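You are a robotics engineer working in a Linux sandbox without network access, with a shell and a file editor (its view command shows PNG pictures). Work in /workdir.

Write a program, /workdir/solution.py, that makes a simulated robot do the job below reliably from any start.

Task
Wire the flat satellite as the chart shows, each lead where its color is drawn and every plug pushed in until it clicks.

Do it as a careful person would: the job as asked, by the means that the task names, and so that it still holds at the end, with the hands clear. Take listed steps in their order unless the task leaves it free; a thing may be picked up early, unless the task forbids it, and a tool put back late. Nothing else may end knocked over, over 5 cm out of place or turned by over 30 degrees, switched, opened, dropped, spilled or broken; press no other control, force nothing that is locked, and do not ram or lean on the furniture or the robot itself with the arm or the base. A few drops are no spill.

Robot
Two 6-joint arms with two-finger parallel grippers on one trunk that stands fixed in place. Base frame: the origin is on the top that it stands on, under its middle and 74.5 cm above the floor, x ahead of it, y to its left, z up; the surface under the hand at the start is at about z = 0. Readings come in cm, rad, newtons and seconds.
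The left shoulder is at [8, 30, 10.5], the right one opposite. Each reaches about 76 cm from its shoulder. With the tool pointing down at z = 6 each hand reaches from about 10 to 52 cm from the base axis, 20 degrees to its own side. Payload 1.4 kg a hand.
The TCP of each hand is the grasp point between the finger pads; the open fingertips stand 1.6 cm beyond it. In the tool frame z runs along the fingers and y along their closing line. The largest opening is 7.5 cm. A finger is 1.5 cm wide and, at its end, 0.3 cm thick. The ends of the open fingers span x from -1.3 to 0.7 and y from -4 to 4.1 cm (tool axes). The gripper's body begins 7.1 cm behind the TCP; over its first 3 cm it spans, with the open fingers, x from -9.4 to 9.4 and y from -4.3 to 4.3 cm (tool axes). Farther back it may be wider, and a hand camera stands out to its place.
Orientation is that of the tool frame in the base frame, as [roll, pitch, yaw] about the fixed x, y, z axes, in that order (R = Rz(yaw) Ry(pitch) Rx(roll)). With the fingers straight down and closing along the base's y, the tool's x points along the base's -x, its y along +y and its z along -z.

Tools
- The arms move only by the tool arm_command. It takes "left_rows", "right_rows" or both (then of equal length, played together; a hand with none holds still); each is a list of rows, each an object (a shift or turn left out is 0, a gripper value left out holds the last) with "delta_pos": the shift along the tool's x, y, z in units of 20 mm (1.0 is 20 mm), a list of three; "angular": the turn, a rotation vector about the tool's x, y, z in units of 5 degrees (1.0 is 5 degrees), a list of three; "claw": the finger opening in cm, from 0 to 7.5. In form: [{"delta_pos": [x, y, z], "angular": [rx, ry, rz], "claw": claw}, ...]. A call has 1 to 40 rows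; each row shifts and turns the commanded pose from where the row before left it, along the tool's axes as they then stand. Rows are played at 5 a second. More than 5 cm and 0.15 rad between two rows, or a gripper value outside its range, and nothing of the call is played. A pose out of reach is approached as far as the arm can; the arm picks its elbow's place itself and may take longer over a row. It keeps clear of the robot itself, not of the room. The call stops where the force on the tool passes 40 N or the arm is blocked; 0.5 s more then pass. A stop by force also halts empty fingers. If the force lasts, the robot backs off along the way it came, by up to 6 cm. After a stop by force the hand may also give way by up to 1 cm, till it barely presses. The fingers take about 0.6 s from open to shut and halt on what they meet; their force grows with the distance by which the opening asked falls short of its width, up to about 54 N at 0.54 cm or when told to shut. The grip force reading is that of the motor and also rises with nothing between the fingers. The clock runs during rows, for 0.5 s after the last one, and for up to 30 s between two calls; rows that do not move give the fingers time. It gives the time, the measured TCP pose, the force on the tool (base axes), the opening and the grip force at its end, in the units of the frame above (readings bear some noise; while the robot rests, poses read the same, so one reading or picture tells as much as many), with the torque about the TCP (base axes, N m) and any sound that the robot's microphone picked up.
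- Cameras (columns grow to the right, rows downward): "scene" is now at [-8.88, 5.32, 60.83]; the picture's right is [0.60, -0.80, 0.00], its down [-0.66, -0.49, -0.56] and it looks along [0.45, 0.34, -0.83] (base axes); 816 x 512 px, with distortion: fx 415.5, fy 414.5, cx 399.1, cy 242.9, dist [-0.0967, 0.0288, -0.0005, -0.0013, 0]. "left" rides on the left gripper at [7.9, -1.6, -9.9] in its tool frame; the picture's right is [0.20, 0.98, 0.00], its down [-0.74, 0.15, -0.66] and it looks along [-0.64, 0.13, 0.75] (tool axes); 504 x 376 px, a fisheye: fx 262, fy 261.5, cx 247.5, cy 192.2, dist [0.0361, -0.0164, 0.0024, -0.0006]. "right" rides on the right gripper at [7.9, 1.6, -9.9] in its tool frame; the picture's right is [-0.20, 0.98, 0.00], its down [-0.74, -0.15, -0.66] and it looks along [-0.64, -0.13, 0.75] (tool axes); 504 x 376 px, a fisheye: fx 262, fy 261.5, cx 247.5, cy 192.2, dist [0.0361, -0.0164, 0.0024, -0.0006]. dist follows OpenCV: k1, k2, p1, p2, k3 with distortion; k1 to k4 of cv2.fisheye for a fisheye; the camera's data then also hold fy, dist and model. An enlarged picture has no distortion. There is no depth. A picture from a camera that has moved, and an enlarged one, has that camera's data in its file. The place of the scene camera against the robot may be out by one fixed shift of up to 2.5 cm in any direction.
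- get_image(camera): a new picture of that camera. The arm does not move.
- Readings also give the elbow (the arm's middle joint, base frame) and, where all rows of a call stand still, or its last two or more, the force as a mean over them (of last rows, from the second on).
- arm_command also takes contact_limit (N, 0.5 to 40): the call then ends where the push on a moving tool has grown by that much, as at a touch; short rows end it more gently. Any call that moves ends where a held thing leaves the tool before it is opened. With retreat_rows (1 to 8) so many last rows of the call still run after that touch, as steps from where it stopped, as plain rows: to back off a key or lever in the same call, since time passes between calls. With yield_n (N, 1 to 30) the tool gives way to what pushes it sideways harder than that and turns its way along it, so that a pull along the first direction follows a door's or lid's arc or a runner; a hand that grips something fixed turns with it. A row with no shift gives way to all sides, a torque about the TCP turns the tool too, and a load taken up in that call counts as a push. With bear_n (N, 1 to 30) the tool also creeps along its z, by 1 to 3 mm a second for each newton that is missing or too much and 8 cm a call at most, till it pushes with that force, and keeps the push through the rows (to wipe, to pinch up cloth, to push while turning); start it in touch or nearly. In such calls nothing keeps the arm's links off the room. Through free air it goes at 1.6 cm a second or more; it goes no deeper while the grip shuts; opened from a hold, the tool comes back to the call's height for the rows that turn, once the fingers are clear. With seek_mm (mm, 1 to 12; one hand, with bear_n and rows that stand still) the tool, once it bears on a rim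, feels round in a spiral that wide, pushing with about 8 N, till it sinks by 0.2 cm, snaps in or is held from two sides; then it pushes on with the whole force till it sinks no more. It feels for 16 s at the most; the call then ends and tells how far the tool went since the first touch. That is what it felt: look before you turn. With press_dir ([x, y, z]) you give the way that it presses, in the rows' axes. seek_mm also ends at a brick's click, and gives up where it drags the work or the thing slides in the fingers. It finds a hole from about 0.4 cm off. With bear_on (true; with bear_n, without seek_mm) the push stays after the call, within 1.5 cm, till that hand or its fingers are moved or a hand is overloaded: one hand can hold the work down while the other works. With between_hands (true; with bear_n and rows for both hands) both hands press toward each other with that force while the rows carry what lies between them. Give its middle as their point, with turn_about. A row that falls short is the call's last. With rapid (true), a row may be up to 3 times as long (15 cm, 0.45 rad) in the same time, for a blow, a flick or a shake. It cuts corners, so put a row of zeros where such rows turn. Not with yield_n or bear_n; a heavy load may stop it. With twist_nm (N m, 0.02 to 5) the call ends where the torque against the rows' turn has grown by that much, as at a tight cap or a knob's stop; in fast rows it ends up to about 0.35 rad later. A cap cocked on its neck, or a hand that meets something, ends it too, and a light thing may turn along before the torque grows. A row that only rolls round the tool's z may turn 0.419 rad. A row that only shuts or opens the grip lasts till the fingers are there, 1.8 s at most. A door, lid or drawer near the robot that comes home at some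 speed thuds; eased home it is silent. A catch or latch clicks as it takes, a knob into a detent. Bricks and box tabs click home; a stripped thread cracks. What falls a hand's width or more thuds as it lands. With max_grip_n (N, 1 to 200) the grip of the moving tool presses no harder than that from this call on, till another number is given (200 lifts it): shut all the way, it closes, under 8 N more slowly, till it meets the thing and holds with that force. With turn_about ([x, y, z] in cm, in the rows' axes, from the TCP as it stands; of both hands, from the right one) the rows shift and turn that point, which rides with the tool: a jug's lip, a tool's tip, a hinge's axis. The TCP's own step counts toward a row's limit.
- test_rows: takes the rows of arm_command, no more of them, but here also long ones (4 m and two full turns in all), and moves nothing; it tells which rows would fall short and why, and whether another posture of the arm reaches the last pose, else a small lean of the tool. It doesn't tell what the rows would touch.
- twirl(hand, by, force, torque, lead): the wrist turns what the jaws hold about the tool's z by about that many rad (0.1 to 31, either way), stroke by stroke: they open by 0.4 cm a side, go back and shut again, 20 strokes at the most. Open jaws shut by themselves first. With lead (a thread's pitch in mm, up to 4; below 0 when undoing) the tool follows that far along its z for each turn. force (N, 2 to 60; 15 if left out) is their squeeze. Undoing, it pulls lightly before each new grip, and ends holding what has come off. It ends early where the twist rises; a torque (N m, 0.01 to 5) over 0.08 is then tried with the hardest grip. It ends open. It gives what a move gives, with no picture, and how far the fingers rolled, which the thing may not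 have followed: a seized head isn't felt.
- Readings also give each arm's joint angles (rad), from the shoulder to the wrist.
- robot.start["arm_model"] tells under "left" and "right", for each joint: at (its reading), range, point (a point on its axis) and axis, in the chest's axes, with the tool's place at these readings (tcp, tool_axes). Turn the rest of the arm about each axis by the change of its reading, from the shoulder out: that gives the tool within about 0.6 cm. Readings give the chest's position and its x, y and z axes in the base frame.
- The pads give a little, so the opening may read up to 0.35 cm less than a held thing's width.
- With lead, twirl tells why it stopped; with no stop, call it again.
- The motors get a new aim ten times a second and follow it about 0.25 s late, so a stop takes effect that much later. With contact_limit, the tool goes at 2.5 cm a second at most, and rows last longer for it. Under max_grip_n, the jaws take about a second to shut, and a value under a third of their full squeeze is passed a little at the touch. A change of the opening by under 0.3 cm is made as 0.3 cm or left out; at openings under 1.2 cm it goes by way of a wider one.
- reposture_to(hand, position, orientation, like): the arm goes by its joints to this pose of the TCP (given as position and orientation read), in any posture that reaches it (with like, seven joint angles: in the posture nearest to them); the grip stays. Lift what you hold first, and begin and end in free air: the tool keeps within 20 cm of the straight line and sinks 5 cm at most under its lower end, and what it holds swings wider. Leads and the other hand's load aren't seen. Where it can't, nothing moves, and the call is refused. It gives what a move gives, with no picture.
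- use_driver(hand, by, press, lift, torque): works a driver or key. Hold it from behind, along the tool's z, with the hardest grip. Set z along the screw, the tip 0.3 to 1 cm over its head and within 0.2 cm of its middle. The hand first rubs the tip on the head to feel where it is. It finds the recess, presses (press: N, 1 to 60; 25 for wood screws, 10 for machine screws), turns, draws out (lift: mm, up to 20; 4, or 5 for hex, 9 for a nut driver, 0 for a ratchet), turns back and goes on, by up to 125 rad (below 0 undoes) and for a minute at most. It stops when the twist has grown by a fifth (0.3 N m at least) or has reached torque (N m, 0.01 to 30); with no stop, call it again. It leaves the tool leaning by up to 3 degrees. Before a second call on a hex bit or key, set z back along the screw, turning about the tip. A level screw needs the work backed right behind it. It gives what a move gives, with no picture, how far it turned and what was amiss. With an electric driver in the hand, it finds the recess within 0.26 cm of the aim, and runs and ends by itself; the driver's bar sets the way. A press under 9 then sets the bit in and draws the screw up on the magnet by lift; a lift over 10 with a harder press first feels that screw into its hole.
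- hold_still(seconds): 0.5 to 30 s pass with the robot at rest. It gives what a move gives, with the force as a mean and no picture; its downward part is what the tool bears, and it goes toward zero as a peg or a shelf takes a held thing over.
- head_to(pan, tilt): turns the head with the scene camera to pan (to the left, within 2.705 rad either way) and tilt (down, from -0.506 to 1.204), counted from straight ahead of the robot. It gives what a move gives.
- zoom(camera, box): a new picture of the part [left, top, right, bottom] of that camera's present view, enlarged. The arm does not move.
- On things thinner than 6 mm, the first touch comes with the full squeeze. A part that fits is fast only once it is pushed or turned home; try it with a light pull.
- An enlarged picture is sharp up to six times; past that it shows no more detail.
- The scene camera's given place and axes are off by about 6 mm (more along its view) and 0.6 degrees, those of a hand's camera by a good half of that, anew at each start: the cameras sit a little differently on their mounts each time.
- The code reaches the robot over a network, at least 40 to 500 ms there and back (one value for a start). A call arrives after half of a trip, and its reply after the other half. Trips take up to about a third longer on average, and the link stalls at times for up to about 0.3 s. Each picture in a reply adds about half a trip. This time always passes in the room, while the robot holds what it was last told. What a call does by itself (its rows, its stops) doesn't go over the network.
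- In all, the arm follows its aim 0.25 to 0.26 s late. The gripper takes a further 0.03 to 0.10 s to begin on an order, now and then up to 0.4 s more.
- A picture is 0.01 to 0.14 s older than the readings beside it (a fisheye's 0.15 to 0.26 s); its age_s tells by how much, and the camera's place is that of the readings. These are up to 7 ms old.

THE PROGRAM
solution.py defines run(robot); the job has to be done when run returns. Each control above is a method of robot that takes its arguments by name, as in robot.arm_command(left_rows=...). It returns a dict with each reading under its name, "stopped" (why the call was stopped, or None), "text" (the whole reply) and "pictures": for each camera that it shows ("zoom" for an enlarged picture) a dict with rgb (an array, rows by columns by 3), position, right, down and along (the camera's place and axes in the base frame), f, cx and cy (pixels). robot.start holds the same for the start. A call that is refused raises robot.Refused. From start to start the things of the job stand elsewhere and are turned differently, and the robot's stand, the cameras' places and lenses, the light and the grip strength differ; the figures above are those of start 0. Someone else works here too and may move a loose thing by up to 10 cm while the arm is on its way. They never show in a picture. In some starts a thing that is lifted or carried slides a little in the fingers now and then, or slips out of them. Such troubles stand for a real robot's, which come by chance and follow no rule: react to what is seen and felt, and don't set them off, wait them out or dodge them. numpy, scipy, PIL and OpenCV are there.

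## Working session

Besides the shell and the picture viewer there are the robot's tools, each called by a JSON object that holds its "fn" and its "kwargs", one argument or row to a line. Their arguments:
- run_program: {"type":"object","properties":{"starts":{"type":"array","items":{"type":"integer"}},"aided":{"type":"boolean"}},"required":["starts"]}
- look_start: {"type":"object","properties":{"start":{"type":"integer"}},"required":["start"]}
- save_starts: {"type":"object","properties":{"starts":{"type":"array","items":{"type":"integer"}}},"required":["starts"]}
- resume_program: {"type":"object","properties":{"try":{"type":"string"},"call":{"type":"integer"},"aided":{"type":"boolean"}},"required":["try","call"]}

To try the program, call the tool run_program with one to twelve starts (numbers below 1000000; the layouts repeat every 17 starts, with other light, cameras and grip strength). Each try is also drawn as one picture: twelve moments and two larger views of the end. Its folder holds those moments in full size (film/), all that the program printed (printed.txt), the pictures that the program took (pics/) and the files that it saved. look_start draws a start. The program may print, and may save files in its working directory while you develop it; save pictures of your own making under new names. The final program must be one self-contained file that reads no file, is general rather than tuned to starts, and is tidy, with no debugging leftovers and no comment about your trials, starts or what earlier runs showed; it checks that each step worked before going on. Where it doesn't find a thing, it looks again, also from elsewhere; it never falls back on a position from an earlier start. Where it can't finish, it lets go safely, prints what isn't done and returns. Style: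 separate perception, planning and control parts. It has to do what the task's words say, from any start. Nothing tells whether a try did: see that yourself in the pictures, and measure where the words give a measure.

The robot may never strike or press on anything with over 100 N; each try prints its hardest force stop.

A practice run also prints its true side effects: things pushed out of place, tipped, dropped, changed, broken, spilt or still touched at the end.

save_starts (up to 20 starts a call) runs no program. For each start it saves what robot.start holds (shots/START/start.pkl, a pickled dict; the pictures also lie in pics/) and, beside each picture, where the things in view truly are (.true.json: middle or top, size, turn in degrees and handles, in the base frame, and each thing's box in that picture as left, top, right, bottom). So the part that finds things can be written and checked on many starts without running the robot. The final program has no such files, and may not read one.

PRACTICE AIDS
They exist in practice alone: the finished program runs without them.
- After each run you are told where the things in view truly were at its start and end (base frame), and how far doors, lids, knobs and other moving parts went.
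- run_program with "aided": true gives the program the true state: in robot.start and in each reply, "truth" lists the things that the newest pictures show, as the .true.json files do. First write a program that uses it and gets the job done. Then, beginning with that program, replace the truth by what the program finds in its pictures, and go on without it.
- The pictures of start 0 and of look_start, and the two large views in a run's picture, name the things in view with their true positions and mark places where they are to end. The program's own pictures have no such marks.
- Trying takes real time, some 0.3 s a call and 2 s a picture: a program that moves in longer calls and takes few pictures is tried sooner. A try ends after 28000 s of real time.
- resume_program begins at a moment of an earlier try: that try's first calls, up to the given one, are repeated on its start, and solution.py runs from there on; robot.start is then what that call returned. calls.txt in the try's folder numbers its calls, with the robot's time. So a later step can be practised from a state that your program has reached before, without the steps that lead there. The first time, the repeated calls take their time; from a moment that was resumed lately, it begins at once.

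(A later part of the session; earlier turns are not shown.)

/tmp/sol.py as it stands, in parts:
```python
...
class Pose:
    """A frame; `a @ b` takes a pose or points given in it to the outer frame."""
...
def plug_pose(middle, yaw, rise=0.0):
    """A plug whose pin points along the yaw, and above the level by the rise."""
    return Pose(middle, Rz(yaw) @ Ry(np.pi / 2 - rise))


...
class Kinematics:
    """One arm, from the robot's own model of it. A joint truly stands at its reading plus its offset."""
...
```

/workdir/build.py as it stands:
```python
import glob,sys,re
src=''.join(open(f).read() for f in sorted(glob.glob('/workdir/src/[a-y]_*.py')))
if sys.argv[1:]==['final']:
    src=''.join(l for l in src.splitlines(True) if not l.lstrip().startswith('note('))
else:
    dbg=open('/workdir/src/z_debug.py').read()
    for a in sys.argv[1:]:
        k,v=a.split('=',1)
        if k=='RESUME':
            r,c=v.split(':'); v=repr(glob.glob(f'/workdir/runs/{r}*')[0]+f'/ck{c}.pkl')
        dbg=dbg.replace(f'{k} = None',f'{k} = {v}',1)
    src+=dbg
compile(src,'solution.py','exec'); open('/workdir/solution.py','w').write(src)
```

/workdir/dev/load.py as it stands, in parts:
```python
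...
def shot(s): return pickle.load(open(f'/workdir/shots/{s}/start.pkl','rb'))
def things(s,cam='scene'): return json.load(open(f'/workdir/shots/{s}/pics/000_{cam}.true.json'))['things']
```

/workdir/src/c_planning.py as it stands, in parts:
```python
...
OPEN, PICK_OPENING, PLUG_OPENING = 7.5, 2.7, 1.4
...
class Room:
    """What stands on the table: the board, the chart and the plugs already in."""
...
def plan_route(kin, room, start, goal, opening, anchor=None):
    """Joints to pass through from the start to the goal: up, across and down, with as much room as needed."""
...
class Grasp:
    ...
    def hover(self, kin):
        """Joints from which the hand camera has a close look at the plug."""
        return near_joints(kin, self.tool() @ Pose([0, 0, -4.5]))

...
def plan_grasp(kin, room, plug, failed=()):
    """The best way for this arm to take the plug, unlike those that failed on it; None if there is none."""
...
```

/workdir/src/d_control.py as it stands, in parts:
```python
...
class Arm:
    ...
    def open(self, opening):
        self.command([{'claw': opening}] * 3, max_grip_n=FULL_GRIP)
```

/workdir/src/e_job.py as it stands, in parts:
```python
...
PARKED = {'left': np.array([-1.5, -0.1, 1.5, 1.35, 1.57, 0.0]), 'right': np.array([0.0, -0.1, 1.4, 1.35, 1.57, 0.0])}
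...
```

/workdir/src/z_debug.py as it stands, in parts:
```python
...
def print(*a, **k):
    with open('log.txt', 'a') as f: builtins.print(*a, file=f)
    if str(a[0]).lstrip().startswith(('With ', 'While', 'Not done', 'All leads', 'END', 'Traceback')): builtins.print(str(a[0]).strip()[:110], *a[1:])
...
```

```bash
cd /workdir; cat src/d_control.py; cat src/z_debug.py
```

```text
# ======================================================================================================
# Control
# ======================================================================================================

FULL_GRIP, LIGHT_GRIP = 200, 4


class Setback(Exception):
    """A step did not work."""


class Link:
    """The robot with its latest readings."""

    def __init__(self, robot):
        self.robot, self.readings = robot, dict(robot.start)

    def call(self, control, **arguments):
        try:
            reply = getattr(self.robot, control)(**arguments)
        except self.robot.Refused as refusal:
            raise Setback(f'{control} was refused: {refusal}') from None
        self.readings.update(reply)
        return reply

    def picture(self, camera):
        return View(self.call('get_image', camera=camera)['pictures'][camera])

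    def zoom(self, camera, view, point, half_height):
        """Enlarged picture round a point, for a camera that stands as in the view."""
        half = half_height * view.size / view.size[1]
        middle = np.clip(view.project(point), half, view.size - half)
        box = [int(round(edge)) for edge in (*(middle - half), *(middle + half))]
        return View(self.call('zoom', camera=camera, box=box)['pictures']['zoom'])


class Head:
    """The scene camera."""

    def __init__(self, link):
        self.link, self.shift = link, np.zeros(3)

    def true(self, view):
        return view.at(view.pose.moved(self.shift))

    def look_at(self, point):
        sight = point - np.array([-8.0, 3.0, 60.0])
        tilt = np.arctan2(-sight[2], np.linalg.norm(sight[:2]))
        self.link.call('head_to', pan=float(heading(sight)), tilt=float(min(tilt, 1.2)))
        return self.true(self.link.picture('scene'))

    def zoom(self, view, point, half_height):
        return self.true(self.link.zoom('scene', view, point, half_height))


class Arm:
    """One arm with its hand and camera. Poses and joints are the true ones, as far as they are known."""
    CREEP = np.array([0.02, 0.012, 0.02, 0.02, 0.03, 0.035])  # more than each joint's play from friction

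    def __init__(self, link, side):
        self.link, self.side = link, side
        self.kin = Kinematics(link.readings['arm_model'][side], np.array(link.readings['chest position']))
        self.aim = self.kin.joints(self.read_pose())
        self.camera = View(link.readings['pictures'][side]).within(self.read_pose())
        self.mount, self.sights, self.heard = np.zeros(3), [], ''

    def reading(self, name):
        return self.link.readings[f'{self.side}_{name}']

    def read_pose(self):
        return Pose(self.reading('position'), Rotation.from_euler('xyz', self.reading('orientation')).as_matrix())

    def joints(self):
        joints = self.kin.joints(self.read_pose())
        return np.where(np.isnan(joints), np.array(self.reading('joint angles'))[Kinematics.JOINTS], joints) + self.kin.offsets

    def tool(self):
        return self.kin.pose(self.joints())

    def lag(self):
        """How far the command leads the joints."""
        return self.aim + self.kin.offsets - self.joints()

    def holds_plug(self):
        return 1.1 < self.reading('width') < 1.65

    def in_tool(self, view):
        return view.within(self.read_pose() @ Pose(self.mount))

    def picture(self):
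        """A picture from the hand, in the tool frame."""
        return self.in_tool(self.link.picture(self.side))

    def close_up(self, point=(0, 0, 2.0)):
        """An enlarged picture round a point near the fingertips, in the tool frame."""
        return self.in_tool(self.link.zoom(self.side, self.camera, point, 70))

    def command(self, rows, **options):
        """Plays the rows; gives the number of the row that fell short, if one did."""
        reply = self.link.call('arm_command', **{f'{self.side}_rows': rows}, **options)
        self.heard += reply.get('heard') or ''
        if reply['stopped']:
            self.aim = self.joints() - self.kin.offsets
            raise Setback(f"the {self.side} arm {reply['stopped']}")
        short = re.search(r'out of reach.*?row (\d+)', reply['text'])
        return short and int(short[1])

    def play(self, stops, opening):
        """Commands the joints through these stops, one row each."""
        poses = [self.kin.pose(joints) for joints in stops]
        changes = [a.inv() @ b for a, b in zip(poses, poses[1:])]
        rows = [{'delta_pos': (change.p / 2).tolist(), 'angular': (np.degrees(rvec(change.R)) / 5).tolist()} for change in changes]
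        if opening is not None:
            rows[0]['claw'] = opening
        short = self.command(rows)
        self.aim = stops[-1]
        if short:
            self.aim = np.clip(self.joints() - self.kin.offsets, *np.sort(stops[short - 1:short + 1], axis=0))
            if self.kin.pose(self.aim).apart(poses[-1])[0] > 1.2:
                raise Setback(f'the {self.side} arm fell short')

    def move(self, path, step=3.5, opening=None):
        """Commands the joints through the path, easing in and out, by about `step` cm a row."""
        if any(joints is None or np.isnan(joints).any() for joints in path):
            raise Setback('a pose is out of reach')
        low, high = self.kin.range.T
        corners = [self.aim, *(np.clip(joints - self.kin.offsets, low + 0.025, high - 0.025) for joints in path)]
        fine = np.concatenate([np.linspace(a, b, 6, endpoint=False) for a, b in zip(corners, corners[1:])] + [corners[-1:]])
        poses = [self.kin.pose(joints) for joints in fine]
        way = np.cumsum([0] + [max(np.divide(a.apart(b), (step, min(0.06 * step, 0.125)))) + 1e-9 for a, b in zip(poses, poses[1:])])
        count = int(np.ceil(way[-1] + 1.0))
        strides = np.minimum(1, 0.5 * np.minimum(np.arange(count) + 1, count - np.arange(count)))
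        marks = np.r_[0, np.cumsum(strides) * way[-1] / strides.sum(), way[-1]]
        stops = np.array([np.interp(marks, way, angles) for angles in fine.T]).T
        for first in range(0, len(stops) - 1, 40):
            self.play(stops[first:first + 41], opening)
        note('move', self)

    def settle(self):
        """In free air, where the joints are close to their command: puts right what is believed of that."""
        if np.abs(self.lag()).max() > 0.045:
            note('resync', np.degrees(self.lag()))
            self.aim = self.joints() - self.kin.offsets

    def follow(self, poses, step):
        """Takes the tool through the poses, leading the joints by as much as they trail now."""
        lead = np.clip(self.lag(), -0.12, 0.12)
        self.move([self.kin.joints(pose) + lead for pose in poses], step)

    def steer(self, pose, tolerance, tries=3, step=1.5):
        """Brings the tool to the pose by its readings."""
        for _ in range(tries):
            self.follow([pose], step)
            if self.tool().apart(pose)[0] < tolerance:
                break

    def creep(self, pose, lead):
        """Comes down on the pose with every joint moving one way, so that friction holds each back by the same
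        amount each time; `lead` makes up for that."""
        joints = self.kin.joints(pose)
        above = self.kin.joints(pose.moved(0.8 * UP)) - joints
        ways = np.where([0, 1, 1, 1, 0, 0], np.sign(above), -1)
        self.move([joints + lead + above + ways * self.CREEP, joints + lead], step=0.5)
        return joints - self.joints()

    def press(self, pose, point, lead):
        """Commands a pose that lies beyond what this point of the tool bears on, with the joints leading so
        that the force already there acts straight down; gives the force then reached."""
        def force():
            torques = self.kin.STIFFNESS * per_newton
            return max(0.0, (self.kin.STIFFNESS * (self.lag() - lead)) @ torques / (torques @ torques))

        per_newton = self.kin.lead_for(self.joints(), point, -UP)
        self.move([self.kin.joints(pose) + lead + max(0.0, force() - 1.5) * per_newton], step=0.4)
        return force()

    def grip(self, force):
        self.command([{'claw': 0.0}] * 5, max_grip_n=force)

    def open(self, opening):
        self.command([{'claw': opening}] * 3, max_grip_n=FULL_GRIP)


# ---------------------------------------------------------------- development logging
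import pickle, time, traceback, os
np.set_printoptions(precision=2, suppress=True, linewidth=250)
DBG = {'calls': 0, 'link': None, 'truth': [], 'moves': [], 'job': None, 't0': time.time()}
RESUME = None
STOP_AFTER = None
MAX_REAL = None
MAX_BEGINS = None
class Done(Exception): pass
import builtins
def print(*a, **k):
    with open('log.txt', 'a') as f: builtins.print(*a, file=f)
    if str(a[0]).lstrip().startswith(('With ', 'While', 'Not done', 'All leads', 'END', 'Traceback')): builtins.print(str(a[0]).strip()[:110], *a[1:])
def _pack(o):
    if isinstance(o, Link): return ('@link',)
    if type(o).__name__ in globals() and isinstance(globals()[type(o).__name__], type) and hasattr(o, '__dict__'): return ('@obj', type(o).__name__, _pack(o.__dict__))
    if isinstance(o, dict): return {k: _pack(v) for k, v in o.items()}
    if isinstance(o, (list, tuple)): return type(o)(_pack(v) for v in o)
    return o
def _unpack(o, link):
    if isinstance(o, tuple) and o and isinstance(o[0], str) and o[0] == '@link': return link
    if isinstance(o, tuple) and o and isinstance(o[0], str) and o[0] == '@obj':
        x = object.__new__(globals()[o[1]]); x.__dict__.update(_unpack(o[2], link)); return x
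    if isinstance(o, dict): return {k: _unpack(v, link) for k, v in o.items()}
    if isinstance(o, (list, tuple)): return type(o)(_unpack(v, link) for v in o)
    return o
def _true(color, near):
    ts = [t for t in DBG['truth'] if t['name'] == color + ' plug']
    return min(ts, key=lambda t: np.linalg.norm(np.array(t['centre']) - near)) if ts else None
def _ts(color, near):
    t = _true(color, near)
    return f" TRUE {t['centre']} yaw {t['yaw']-90:.0f} tilt {t['tilt']}" if t else ''
def note(kind, *a):
    t = f"{DBG['link'].readings['time_s']:.0f}s #{DBG['calls']}"
    if kind == 'move':
        arm = a[0]; DBG['moves'].append((arm.side, arm.aim.copy(), arm.joints() - arm.kin.offsets)); return
    if kind == 'begin':
        pickle.dump((_pack(a[2]), DBG['calls'], {k: v for k, v in DBG['link'].readings.items() if k != 'pictures'}), open(f"ck{DBG['calls']}.pkl", 'wb')); pickle.dump(DBG['moves'], open('moves.pkl', 'wb'))
        print(t, '=========', a[0], a[1], 'real %.0f' % (time.time() - DBG['t0']), flush=True)
        DBG['begins'] = DBG.get('begins', 0) + 1
        if MAX_REAL and time.time() - DBG['t0'] > MAX_REAL or MAX_BEGINS and DBG['begins'] > MAX_BEGINS + len(a[2].room.seated): raise Done
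        if STOP_AFTER is not None and len(a[2].room.seated) >= STOP_AFTER: raise Done
    elif kind == 'sight':
        arm, board, spots = a; B = board and arm.tool() @ board; G = DBG['job'].room.board
        print(t, 'sight', spots, *((B @ (G.inv() @ arm.tool().p) - arm.tool().p, np.degrees(rvec(B.R @ G.R.T))) if B else ()))
    elif kind in ('hand sees', 'head sees'):
        print(t, kind, a[0], *[f"{p.p} yaw {np.degrees(heading(p.R[:, 2])):.0f} s{s:.2f}" + _ts(a[0], p.p) + ';' for p, s in a[1]], '' if a[1] else [x['centre'] for x in DBG['truth'] if x['name'] == a[0] + ' plug'])
    elif kind == 'down': print(t, 'down err', a[0].tool().p - a[1].p, 'held', a[2].p, 'th %.0f' % np.degrees(plug_angle(a[2])), 'F', a[0].reading('force'))
    elif kind == 'refine': print(t, 'refine', a[1].p, 'd', a[1].p - a[2].p, 'yaw %.0f rise %.0f' % (np.degrees(heading(a[1].R[:, 2])), np.degrees(np.arcsin(a[1].R[2, 2]))), a[3], _ts(a[0], a[1].p))
    elif kind == 'held':
        W = a[3].tool() @ a[1]
        print(t, 'held', a[1].p, 'th %.1f' % np.degrees(plug_angle(a[1])), a[2], 'w', a[3].reading('width'), 'at', W.p, 'tilt %.0f' % np.degrees(np.arccos(-W.R[2, 2])) + _ts(a[0], W.p))
    elif kind == 'tip': print(t, ' tip err', a[0].tool().p - a[1].p, 'lag', np.degrees(a[0].lag()).round(1), 'w', a[0].reading('width'))
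    elif kind == 'push': print(t, ' push', a[0], 'F', *a[1:])
    elif kind in ('before push', 'missed'):
        print(t, kind, _ts(a[0], a[2].tool().p))
    else: print(t, kind, *a)
_call = Link.call
def _logged(self, control, **arguments):
    DBG['calls'] += 1; DBG['link'] = self
    reply = _call(self, control, **arguments)
    if reply.get('truth'): DBG['truth'] = reply['truth']
    if reply.get('heard') and 'snap' not in reply['heard']: print('   heard', reply['heard'])
    extra = [l for l in reply['text'].split('\n') if control == 'arm_command' and not l.startswith(('left_', 'right_', 'chest', 'head', 'time_s', 'heard')) and 'joints allow' not in l and 'stops so far' not in l]
    if extra: print('   #%d' % DBG['calls'], extra)
    return reply
Link.call = _logged
_init = Job.__init__
def _job(self, robot):
    _init(self, robot); DBG['job'] = self; DBG['link'] = self.link
Job.__init__ = _job
_run = run
def run(robot):
    try:
        if RESUME:
            link = Link(robot); state, DBG['calls'], old = pickle.load(open(RESUME, 'rb')); link.readings = {**old, **link.readings}
            job = DBG['job'] = _unpack(state, link); DBG['link'] = link; job.wire_all()
        else: _run(robot)
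    except Done: pass
    except Exception: traceback.print_exc(); print(traceback.format_exc())
    print('\n' * 3 + 'END seated', len(DBG['job'].room.seated), 'real %.0f' % (time.time() - DBG['t0']))
```

```bash
cd /workdir; cat src/e_job.py
```

```text
# ======================================================================================================
# The job
# ======================================================================================================

PARKED = {'left': np.array([-1.5, -0.1, 1.5, 1.35, 1.57, 0.0]), 'right': np.array([0.0, -0.1, 1.4, 1.35, 1.57, 0.0])}


class Job:
    """The left arm does the wiring; the right one only hands over leads that lie beyond its reach."""

    def __init__(self, robot):
        self.link = Link(robot)
        self.head, self.left, self.right = Head(self.link), Arm(self.link, 'left'), Arm(self.link, 'right')
        self.room = self.map = self.wiring = self.first_view = None
        self.loose = {color: [] for color in HUES}
        self.taken = self.held = None  # the plug in the hand: its pose where it lay, and in the tool frame
        self.failed_grasps, self.failed_walls = [], []

    # -------------------------------------------------------------------------------------- getting ready

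    def prepare(self):
        for arm in (self.left, self.right):
            self.find_mount(arm, arm.camera)
        for arm in (self.right, self.left):
            arm.move([arm.joints() - [0, 0.2, 0, 0, 0, 0], PARKED[arm.side]], opening=OPEN)
        self.survey_board()
        self.survey_chart()
        seen = self.room.board.p
        self.calibrate(self.left, [(4, 12), (2, 0), (3, -10)])
        self.head.shift += self.room.board.p - seen
        self.first_view = self.head.true(self.first_view)
        for color in HUES:
            self.remember(color, find_loose_plugs(self.first_view, color, self.room))

    def find_mount(self, arm, view):
        """Finds the fingers in the hand camera's picture, and so how the camera sits."""
        shift, found = find_fingers(view, arm.reading('width'))
        note('mount', arm.side, shift, found)
        if found > 0.5:
            arm.mount = arm.mount + shift
        return found > 0.5

    def survey_board(self):
        for point in ([33, 19, 0], [25, 25, 0], [35, 0, 0], [35, 40, 0]):
            view = self.head.look_at(np.array(point))
            rough, match = find_board(view)
            if match > 0.55:
                close = self.head.zoom(view, rough @ [4, 0, 0], 85)
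                board, rings = fit_rings(close, rough)
                note('board', match, rings, board and board.p)
                if rings >= 8:
                    self.map = BoardMap(close, board)
                    self.head.shift[2] = LID_Z - board.p[2]
                    self.room = Room(Pose([*board.p[:2], LID_Z], Rz(heading(board.R[:, 0]))))
                    self.first_view = view
                    return
        raise Setback('the boxes were not found')

    def survey_chart(self):
        for aside, half in ((0, 130), (-10, 170), (10, 170), (0, 250)):
            middle = chart_pose(self.room.board, aside) @ [14, 0, 0]
            chart = read_chart(self.head.zoom(self.head.look_at(middle), middle, half), self.room.board)
            note('chart', chart)
            if chart:
                self.wiring, self.room.chart_aside = chart
                return
        raise Setback('the chart could not be read')

    def calibrate(self, arm, spots):
        """Looks at the board from above these spots on it, to learn the arm's joint offsets."""
        for (x, y), turn in zip(spots * 2, (-0.6, 0.0, 0.6, 0.0, 0.4, -0.3)):
            joints = plan_lookout(arm.kin, self.room, self.room.board @ [x, y, 0], height=13.0, back=1.0, turn=turn)
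            if joints is not None and len(arm.sights) < 3:
                self.travel(arm, joints, OPEN)
                self.sight_board(arm, arm.picture(), reach=4.5)
        if len(arm.sights) < 2:
            raise Setback(f'the {arm.side} hand could not make out the board')

    def sight_board(self, arm, view, reach):
        """The board's pose in the tool frame as the hand sees it now, or None; each sight refines the arm's offsets."""
        board, spots = self.map.locate(view, arm.tool().inv() @ self.room.board, reach)
        note('sight', arm, board, spots)
        if spots < 10:
            return None
        joints = arm.joints() - arm.kin.offsets
        if spots >= 20 and all(np.abs(joints - other).max() > 0.08 for other, _ in arm.sights):
            arm.sights.append((joints, board.inv()))
            arm.kin.offsets, self.room.board = fit_arm(arm.kin, arm.sights, self.room.board, 1.5 if arm is self.left else 0.01)
            note('offsets', np.degrees(arm.kin.offsets), self.room.board.p)
        return board

    # --------------------------------------------------------------------------------------- getting about

    def travel(self, arm, goal, opening, anchor=None):
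        """Takes the hand to these joints, over and round what stands on the table."""
        if goal is None:
            raise Setback('a pose is out of reach')
        carrying = opening == PLUG_OPENING
        if not carrying and arm.tool().p[2] > 4:
            arm.settle()
        route = plan_route(arm.kin, self.room, arm.joints(), goal, opening, anchor)
        if route is None:
            raise Setback('there is no free way')
        arm.move(route, step=2.6 if carrying else 3.8, opening=None if carrying else opening)
        if carrying and not arm.holds_plug():
            raise Setback('the plug slipped out of the fingers')

    def park(self, arm):
        if np.abs(arm.joints() - PARKED[arm.side]).max() > 0.15:
            self.travel(arm, PARKED[arm.side], OPEN)

    # ---------------------------------------------------------------------------------------- finding plugs

    def remember(self, color, found):
        if found:
            self.loose[color] = [plug for plug, score in found if score > 0.55 * found[0][1]][:2 if self.room.anchor(color) is None else 1]
        return found and self.loose[color]

    def plugs_from_hand(self, arm, color):
        view = arm.picture()
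        self.sight_board(arm, view, reach=2.5)
        tool = arm.tool()
        found = find_loose_plugs(view.at(tool @ view.pose), color, self.room, finger_test(view, arm.reading('width')))
        note('hand sees', color, found, arm)
        return found

    def expected_place(self, color):
        """Where a loose plug of this lead is likely to lie."""
        anchor, known = self.room.anchor(color), self.loose[color]
        place = known[0].p if known else self.room.board @ [-8, 28 * np.sign(SOCKETS[self.wiring[color][0]][1]), -3]
        if anchor is not None:
            place = anchor + (place - anchor) * min(1.0, 20 / np.linalg.norm(place - anchor))
        return np.r_[place[:2], BODY_R]

    def lookouts(self, color):
        """What is seen of this lead's loose plugs from one place after another, starting with the likeliest."""
        arm, place = self.left, self.expected_place(color)

        def from_hand(point):
            joints = plan_lookout(arm.kin, self.room, point)
            if joints is None:
                return []
            self.travel(arm, joints, OPEN)
            return self.plugs_from_hand(arm, color)

        def from_head(point, half):
            self.park(arm)
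            found = find_loose_plugs(self.head.zoom(self.head.look_at(point), point, half), color, self.room)
            note('head sees', color, found)
            return found

        if np.linalg.norm(place[:2] - arm.kin.base) < 48:
            yield from_hand(place)
        yield from_head(place, 110)
        for point in ([25, -8, 0], [30, 20, 0], [25, 50, 0]):
            yield from_head(np.array(point, float), 170)
        for azimuth in (1.2, 0.6, 0.0, -0.6, -1.2):
            yield from_hand(np.r_[arm.kin.base + 24 * np.array([np.cos(azimuth), np.sin(azimuth)]), 0])

    def choose_grasp(self, plugs):
        """The arm and the grasp for the handiest of these plugs; None if none can be taken."""
        for arm in (self.left, self.right):
            grasps = [grasp for grasp in (plan_grasp(arm.kin, self.room, plug, self.failed_grasps) for plug in plugs) if grasp]
            if grasps:
                return arm, min(grasps, key=lambda grasp: grasp.cost)
        return None

    def find(self, color):
        for found in self.lookouts(color):
            choice = found and self.choose_grasp(self.remember(color, found))
            if choice:
                return choice
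        self.failed_grasps.clear()
        raise Setback(f'no {color} plug was found where it can be taken')

    # ---------------------------------------------------------------------------------------------- picking

    def close_in(self, arm, grasp, color):
        """Hovers over the plug till the hand camera has it plainly in the place where it was expected."""
        for looks in range(5):
            self.travel_near(arm, grasp.hover(arm.kin))
            plugs = self.remember(color, self.plugs_from_hand(arm, color))
            if not plugs:
                break
            plug, before = min(plugs, key=lambda plug: np.linalg.norm(plug.p - grasp.plug.p)), grasp
            grasp = Grasp(plug, *before.style)
            if not grasp.fits(arm.kin, self.room, -0.3) or not (grasp.direct or looks):
                grasp = plan_grasp(arm.kin, self.room, plug, self.failed_grasps[:-1])
            if grasp is None:
                break
            distance, angle = grasp.tool().apart(before.tool())
            if distance < 1.8 and angle < 0.35:
                return grasp
        raise Setback(f'the {color} plug is not where it was seen')

    def travel_near(self, arm, goal):
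        distance, angle = arm.tool().apart(arm.kin.pose(goal))
        if distance < 4 and angle < 0.6:
            arm.move([goal], opening=OPEN)
        else:
            self.travel(arm, goal, OPEN)

    def pick(self, arm, grasp, color):
        """Takes the plug and lifts it."""
        arm.move([arm.kin.joints(grasp.tool() @ Pose([0, 0, -2.4]))], opening=PICK_OPENING)
        tool = arm.tool()
        view = arm.close_up(tool.inv() @ grasp.plug.p)
        plug, found = refine_plug(view.at(tool @ view.pose), color, grasp.plug, finger_test(view, arm.reading('width')))
        note('refine', color, plug, grasp.plug, found)
        if found[0] < 0.5:
            raise Setback(f'the {color} plug is not under the fingers')
        pose = Grasp(plug, *grasp.style).tool()
        arm.steer(pose @ Pose([0, 0, -1.5]), 0.25)
        arm.steer(pose.moved(-0.1 * UP), 0.55, tries=2, step=0.8)
        self.taken, self.held = plug, arm.tool().inv() @ plug
        note('down', arm, pose, self.held)
        if arm.tool().p[2] > pose.p[2] + 1.5:
            raise Setback('the fingers did not get down to the plug')
        arm.grip(FULL_GRIP)
        if arm.holds_plug():
            arm.move([grasp.hover(arm.kin)], step=1.5)
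        if not arm.holds_plug():
            raise Setback('the fingers missed the plug')

    def lay_down(self, arm, color):
        """Lays the held plug where the left arm can take it well."""
        held, anchor, view = self.held, self.room.anchor(color), arm.picture()
        others = [find_cable(view, other) for view in (self.first_view, view.at(arm.tool() @ view.pose))
                  for other in HUES if other != color and self.room.anchor(other) is None]
        pose = plan_laying(arm.kin, self.left.kin, self.room, held, self.taken, np.concatenate([np.empty((0, 3)), *others]), anchor)
        if pose is None:
            raise Setback('there is no place to lay the plug')
        note('lay', pose.p)
        above = near_joints(arm.kin, pose.moved(4 * UP))
        self.travel(arm, above, PLUG_OPENING, anchor)
        arm.steer(pose, 0.4, tries=2)
        arm.open(PICK_OPENING)
        arm.move([above])
        self.loose[color] = [pose @ held]

    # ------------------------------------------------------------------------------------------ plugging in

    def see_held(self, color, angles):
        """Measures the held plug's pose in the tool frame."""
        if not self.left.holds_plug():
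            raise Setback('the plug slipped out of the fingers')
        held, found = find_held_plug(self.left.close_up(), color, self.left.reading('width'), angles)
        note('held', color, held, found, self.left)
        if found[0] < 0.45:
            raise Setback('the plug is not plain to see in the fingers')
        self.held = held

    def tip_once(self, tipping, deeper):
        arm = self.left
        arm.move([arm.kin.joints(tipping.tool(0, 1.0).moved(2 * UP))])
        arm.steer(tipping.tool(0, 0.7), 0.35, tries=2)
        arm.grip(LIGHT_GRIP)
        for shares in ((0, 0.15, 0.3), (0.45, 0.6), (0.8, 1.0), (1.0,), (1.0,)):
            arm.follow([tipping.tool(share, -deeper) for share in shares], step=0.7)
            note('tip', arm, tipping.tool(shares[-1], -deeper))
            if (arm.tool().p - tipping.tool(1, -deeper).p) @ tipping.wall.R[:, 0] < 0.15 and shares[-1] == 1:
                break
        arm.grip(FULL_GRIP)
        arm.move([arm.kin.joints(tipping.tool(1, 0.8)), near_joints(arm.kin, tipping.tool(1, 1.2).moved(3.5 * UP))], step=1.5)

    def tip_upright(self, color, socket):
        """Turns the plug in the fingers till it points nearly as they do."""
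        arm, anchor = self.left, self.room.anchor(color)
        wall = plan_tipping(arm.kin, self.room, self.held, arm.tool().p, anchor, self.failed_walls)
        if wall is None:
            raise Setback('no box is free to tip the plug against')
        note('wall', wall)
        self.failed_walls.append(wall)
        self.travel(arm, near_joints(arm.kin, Tipping(self.room.board, wall, self.held).tool(0, 1.2).moved(3.5 * UP)), PLUG_OPENING, anchor)
        self.see_held(color, (0.3, 2.1))
        for deeper in (0.1, 0.4, 0.7):
            if grip_depth(self.held) < (0.12 if deeper < 0.2 else 0.35):
                break
            tipping = Tipping(self.room.board, wall, self.held)
            self.tip_once(tipping, deeper)
            self.see_held(color, (-0.5, tipping.angle + 0.3))
            if plug_angle(self.held) < WORK_LEAN + 0.25 and plan_insertions(arm.kin, self.room, self.held, socket):
                break
        if plug_angle(self.held) > MOST_LEAN:
            raise Setback('the plug does not turn upright in this grip')
        self.failed_walls.pop()

    def sight_socket(self, color):
        """The board's pose as the arm has it here; measures the held plug as well."""
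        board = self.sight_board(self.left, self.left.picture(), reach=1.5)
        if board is None:
            raise Setback('the lids are not plain to see')
        self.see_held(color, plug_angle(self.held) + np.array([-0.4, 0.5]))
        return self.left.tool() @ board

    def aim_at(self, pose, tip, lead):
        """Brings the tool to the pose with this point of it just in place, by the arm's readings; gives the lead that this took."""
        arm = self.left
        for gain in (1.0, 0.7, 0.6, 0.5, 0.5):
            lead = lead + gain * arm.creep(pose, lead)
            miss = arm.tool() @ tip - pose @ tip
            note('aim', miss)
            if np.linalg.norm(miss[:2]) < 0.08 and abs(miss[2]) < 0.3:
                break
        return lead

    def push(self, pose, tip, lead):
        """Pushes the plug straight down from the pose in which its tip is level with the socket; tells whether it clicked."""
        arm, depth = self.left, 0.2
        for _ in range(12):
            force = arm.press(pose.moved(-(depth + 0.55) * UP), tip, lead)
            miss = arm.tool() @ tip - pose @ tip
            depth = max(0.0, -miss[2])
            note('push', miss, arm.reading('force'), '%.1f' % force, arm.heard)
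            if 'snap' in arm.heard or 'click' in arm.heard:
                return True
            if force > (30 if depth > 0.3 else 11) or np.linalg.norm(miss[:2]) > 0.7:
                break
        return False

    def insert(self, color, socket, rounds):
        """Aims and pushes, as long as the plug stays upright enough in the fingers; tells whether it clicked."""
        arm, anchor = self.left, self.room.anchor(color)
        yaws = plan_insertions(arm.kin, self.room, self.held, socket)
        if not yaws:
            raise Setback(f'the hand cannot get at {socket}')
        yaw, lead = next((yaw for yaw in yaws if abs(yaw - yaws[0]) >= 0.3 * rounds), yaws[0]), np.zeros(6)
        note('yaw', socket, np.degrees(yaw).round())
        self.travel(arm, arm.kin.joints(over_socket(self.room.board, socket, self.held, yaw, 2.0)), PLUG_OPENING, anchor)
        arm.heard = ''
        for beyond in (0.0, 0.0, 0.15, -0.15):
            for height in (0.6, 0.3):
                board = self.sight_socket(color)
                if plug_angle(self.held) > MOST_LEAN:
                    return False
                pose = over_socket(board, socket, self.held, yaw, 0.0).moved(board.R @ Rz(yaw) @ [beyond, 0, 0])
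                if height > 0.5:
                    lead = lead + arm.creep(pose.moved(height * UP), lead)
            tip = self.held @ [0, 0, PIN_END]
            lead = self.aim_at(pose.moved(height * UP), tip, lead)
            note('before push', color, socket, arm)
            if self.push(pose, tip, lead):
                return True
            note('missed', color, socket, arm)
            arm.move([arm.joints(), arm.kin.joints(pose.moved(1.8 * UP))], step=1.0)
        return False

    def plug_in(self, color, socket):
        """Takes the held plug from lying to clicked home, and lets it go."""
        for rounds in range(3):
            if plug_angle(self.held) > WORK_LEAN + 0.25:
                self.tip_upright(color, socket)
            if self.insert(color, socket, rounds):
                self.room.seated[socket] = color
                print(f'The {color} plug clicked into {socket}.')
                return self.let_go()
        raise Setback(f'the {color} plug did not click into {socket}')

    def let_go(self):
        """Eases the push, opens the fingers and draws them off the cable."""
        arm = self.left
        arm.move([arm.joints()], step=1.0)
        arm.open(PICK_OPENING)
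        pose = arm.tool()
        back, points = unit([*pose.R[:2, 0], 0]), hand_points(arm.kin, PICK_OPENING)
        for out in (1.0, 0.5, 0.0):
            path = [near_joints(arm.kin, pose.moved(out * far * back + up * UP)) for far, up in ((1, 2.5), (3, 6))]
            if all(joints is not None and hand_gap(arm.kin, self.room, joints, points) > 0.3 for joints in path):
                break
        arm.move([joints for joints in path if joints is not None], step=2.0)

    # ------------------------------------------------------------------------------------------ the whole job

    def empty_sockets(self, color):
        return [socket for socket in self.wiring[color] if socket not in self.room.seated]

    def connect(self, color):
        """Finds a loose plug of this color and plugs it into the nearest of its sockets."""
        for _ in range(4):
            arm, grasp = self.find(color)
            note('grasp', arm.side, grasp.style, grasp.plug.p)
            if arm is self.right:
                self.park(self.left)
                if not arm.sights:
                    self.calibrate(arm, [(0, -14), (-3, -10), (6, -12)])
            self.failed_grasps.append(grasp)
            grasp = self.failed_grasps[-1] = self.close_in(arm, grasp, color)
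            self.pick(arm, grasp, color)
            self.failed_grasps.clear()
            self.loose[color] = [plug for plug in self.loose[color] if plug is not grasp.plug] or self.loose[color]
            if arm is self.left and grasp.direct:
                sockets = self.empty_sockets(color)
                return self.plug_in(color, min(sockets, key=lambda name: np.linalg.norm(self.room.board @ socket_point(name) - grasp.plug.p)))
            self.lay_down(arm, color)
            self.park(self.right)
        raise Setback(f'the {color} plug does not come to lie well')

    def recover(self, color):
        """Sets down what a hand holds, and lifts the hands."""
        for arm in (self.right, self.left):
            try:
                if arm.holds_plug():
                    arm.grip(FULL_GRIP)
                    self.lay_down(arm, color)
            except Setback as setback:
                print(f'While setting the plug down: {setback}.')
            try:
                if arm.reading('width') < PICK_OPENING - 0.3:
                    arm.open(PICK_OPENING)
                if arm.tool().p[2] < 10:
                    arm.move([near_joints(arm.kin, arm.tool().moved(4 * UP))])
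                self.park(self.right)
            except Setback as setback:
                print(f'While lifting the hand: {setback}.')

    def inspect(self):
        """Takes the hands away and strikes off the plugs that are no longer in their sockets."""
        self.park(self.right)
        self.park(self.left)
        middle = self.room.board @ [5, 0, 0]
        view = self.head.zoom(self.head.look_at(middle), middle, 85)
        board, spots = self.map.locate(view, self.room.board, 4.0)
        if spots < 10:
            raise Setback('the lids are not plain to see')
        for socket, color in list(self.room.seated.items()):
            ring, plug = look_into_socket(view.within(board), socket, color)
            note('inspect', socket, 'ring %.2f plug %.2f' % (ring, plug))
            if ring > 0.7 and plug < 0.1:
                print(f'The {color} plug has come out of {socket}.')
                del self.room.seated[socket]

    def wire(self, color):
        """Plugs in both ends of a lead, starting afresh after each setback."""
        setbacks = 0
        self.failed_walls.clear()
        while self.empty_sockets(color) and setbacks < 6:
            try:
                note('begin', color, self.empty_sockets(color), self)
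                self.connect(color)
            except Setback as setback:
                print(f'With the {color} lead: {setback}.')
                setbacks += 1
                self.recover(color)

    def wire_all(self):
        """Wires the leads from the middle of the board outward, so that those already in are least in the way."""
        for _ in range(3):
            for color in sorted(self.wiring, key=lambda color: abs(sum(SOCKETS[name][1] for name in self.wiring[color]))):
                self.wire(color)
            try:
                self.inspect()
            except Setback as setback:
                print(f'While checking the sockets: {setback}.')
                self.recover(color)
            else:
                if len(self.room.seated) == len(SOCKETS):
                    return print('All leads are plugged in.')
        left = [f'{socket} ({color})' for color in self.wiring for socket in self.empty_sockets(color)]
        raise Setback(f"still open: {', '.join(left)}" if left else 'the last check of the sockets')


def run(robot):
    job = Job(robot)
    try:
        job.prepare()
        job.wire_all()
    except Setback as setback:
        print(f'Not done: {setback}.')
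```

```bash
cd /workdir; cat dev/feas.py | head -60; cat dev/load.py; python3 -m pyflakes solution.py 2>&1 | head -20; nproc
```

```text
from load import *
st=shot(0); kin=Kinematics(st['arm_model']['left'],np.array(st['chest position'])); kr=Kinematics(st['arm_model']['right'],np.array(st['chest position']))
boards=pickle.load(open('boards.pkl','rb'))
for s in sorted(range(17),key=lambda s:boards[s][0][0])[:8]+[8]:
    b=Pose(boards[s][0]-[2,0,0],boards[s][1]); room=Room(b); out=[]
    for name in SOCKETS:
        r=[]
        for th in (10,22,38):
            held=Pose([0.3,0,1.9],Ry(np.radians(th))); ys=plan_insertions(kin,room,held,name)
            if ys:
                q=kin.joints(over_socket(b,name,held,ys[0],-1)); q2=q+kin.lead_for(q,held.p,-24*UP)
                if len(ys)<5 or kin.margin(q2)<0.03 or body_gap(kin,q2)<0.7: r.append(f'{th}:{len(ys)}@{np.degrees(ys[0]):.0f} m{kin.margin(q2):.2f} g{body_gap(kin,q2):.1f}')
            else: r.append(f'{th}:NONE')
        if r: out.append(name+' '+', '.join(r))
    print(s,b.p); [print('    ',o) for o in out]
import glob,types,sys,pickle,json,time,numpy as np,cv2
np.set_printoptions(precision=2,suppress=True,linewidth=200)
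def source(): return ''.join(open(f).read() for f in sorted(glob.glob('/workdir/src/[a-y]_*.py')))
open('/tmp/sol.py','w').write(source()); sys.path.insert(0,'/tmp'); sys.path.insert(0,'/workdir')
import sol
from sol import *
def shot(s): return pickle.load(open(f'/workdir/shots/{s}/start.pkl','rb'))
def things(s,cam='scene'): return json.load(open(f'/workdir/shots/{s}/pics/000_{cam}.true.json'))['things']
python3.13: No module named pyflakes
2
```

```bash
cd /workdir; cat > dev/chk.py <<'E'
from load import *
st=shot(0); kin=Kinematics(st['arm_model']['left'],np.array(st['chest position'])); kr=Kinematics(st['arm_model']['right'],np.array(st['chest position']))
boards=pickle.load(open('boards.pkl','rb'))
PARK=PARKED['left']
for s in range(17):
    b=Pose(boards[s][0],boards[s][1]); room=Room(b); out=[]
    ts=[t for t in things(s) if t['name'].endswith('plug')]
    for t in ts:
        plug=plug_pose(t['centre'],np.radians(t['yaw']-90)); t0=time.time()
        g=plan_grasp(kin,room,plug); arm='L'
        if g is None: g=plan_grasp(kr,room,plug); arm='R'
        t1=time.time()
        r=g and plan_route(kin if arm=='L' else kr,room,PARKED['left' if arm=='L' else 'right'],g.hover(kin if arm=='L' else kr),OPEN)
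        if g is None or not g.direct or arm=='R' or r is None or g.cost>2: out.append(f"{t['name']} {t['centre']} yaw {t['yaw']-90:.0f} {arm} {g and g.style} route {r and len(r)} {t1-t0:.1f}s {time.time()-t1:.1f}s")
    print(s,b.p,len(ts)); [print('    ',o) for o in out]
E
cd dev; timeout 500 python3 chk.py
```

```text
0 [25.67 19.33  3.6 ] 10
1 [35.67 20.    3.6 ] 10
     blue plug [39.6, -18.3, 0.8] yaw -151 L (True, 0, 0, -0.35, 0) route 4 0.0s 0.0s
2 [33.  19.   3.6] 10
     yellow plug [39.4, 71.2, 0.8] yaw -141 L (True, 0.15, -0.33, 0.35, 0) route 4 0.1s 0.0s
     yellow plug [42.0, 68.0, 0.8] yaw -141 L (True, 0.15, -0.33, 0.35, 0) route 4 0.1s 0.0s
3 [34.   18.33  3.6 ] 10
4 [19.67 19.    3.6 ] 10
5 [33.33 19.    3.6 ] 10
     blue plug [36.0, -14.6, 0.8] yaw -187 L (True, 0.15, 0, -0.35, 0) route 4 0.1s 0.0s
     blue plug [35.5, -18.8, 0.8] yaw -187 L (True, 0.15, 0.17, -0.35, 0) route 4 0.1s 0.0s
6 [25.   19.67  3.6 ] 10
7 [23.  20.   3.6] 10
8 [35.67 18.33  3.6 ] 10
     blue plug [39.8, -12.6, 0.8] yaw -174 L (True, 0, 0, -0.35, 0) route 4 0.0s 0.0s
     blue plug [40.2, -16.8, 0.8] yaw -174 L (True, 0.15, 0.17, -0.35, 0) route 4 0.1s 0.0s
9 [23.67 20.67  3.6 ] 10
     blue plug [21.6, -21.4, 0.8] yaw -201 L (True, 0, 0, -0.35, 0) route 5 0.0s 0.1s
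10 [34.67 19.    3.6 ] 8
     blue plug [40.5, -14.6, 0.8] yaw -208 L (True, 0.45, 0, 0, 0) route 4 0.2s 0.0s
     blue plug [38.5, -18.3, 0.8] yaw -208 L (True, 0.6, 0, 0, 0) route 4 0.2s 0.0s
11 [29.   17.67  3.6 ] 10
12 [24.67 19.33  3.6 ] 10
13 [28.67 20.    3.6 ] 9
14 [24.   20.67  3.6 ] 10
     blue plug [23.4, -22.7, 0.8] yaw -200 L (True, 0.15, 0, -0.35, 0) route 5 0.1s 0.1s
15 [32.  20.   3.6] 9
16 [30.33 20.33  3.6 ] 10
```

```bash
cd /workdir; rm -rf src_021; cp -r src src_021; python3 build.py MAX_REAL=3000
```

```text
(no output)
```

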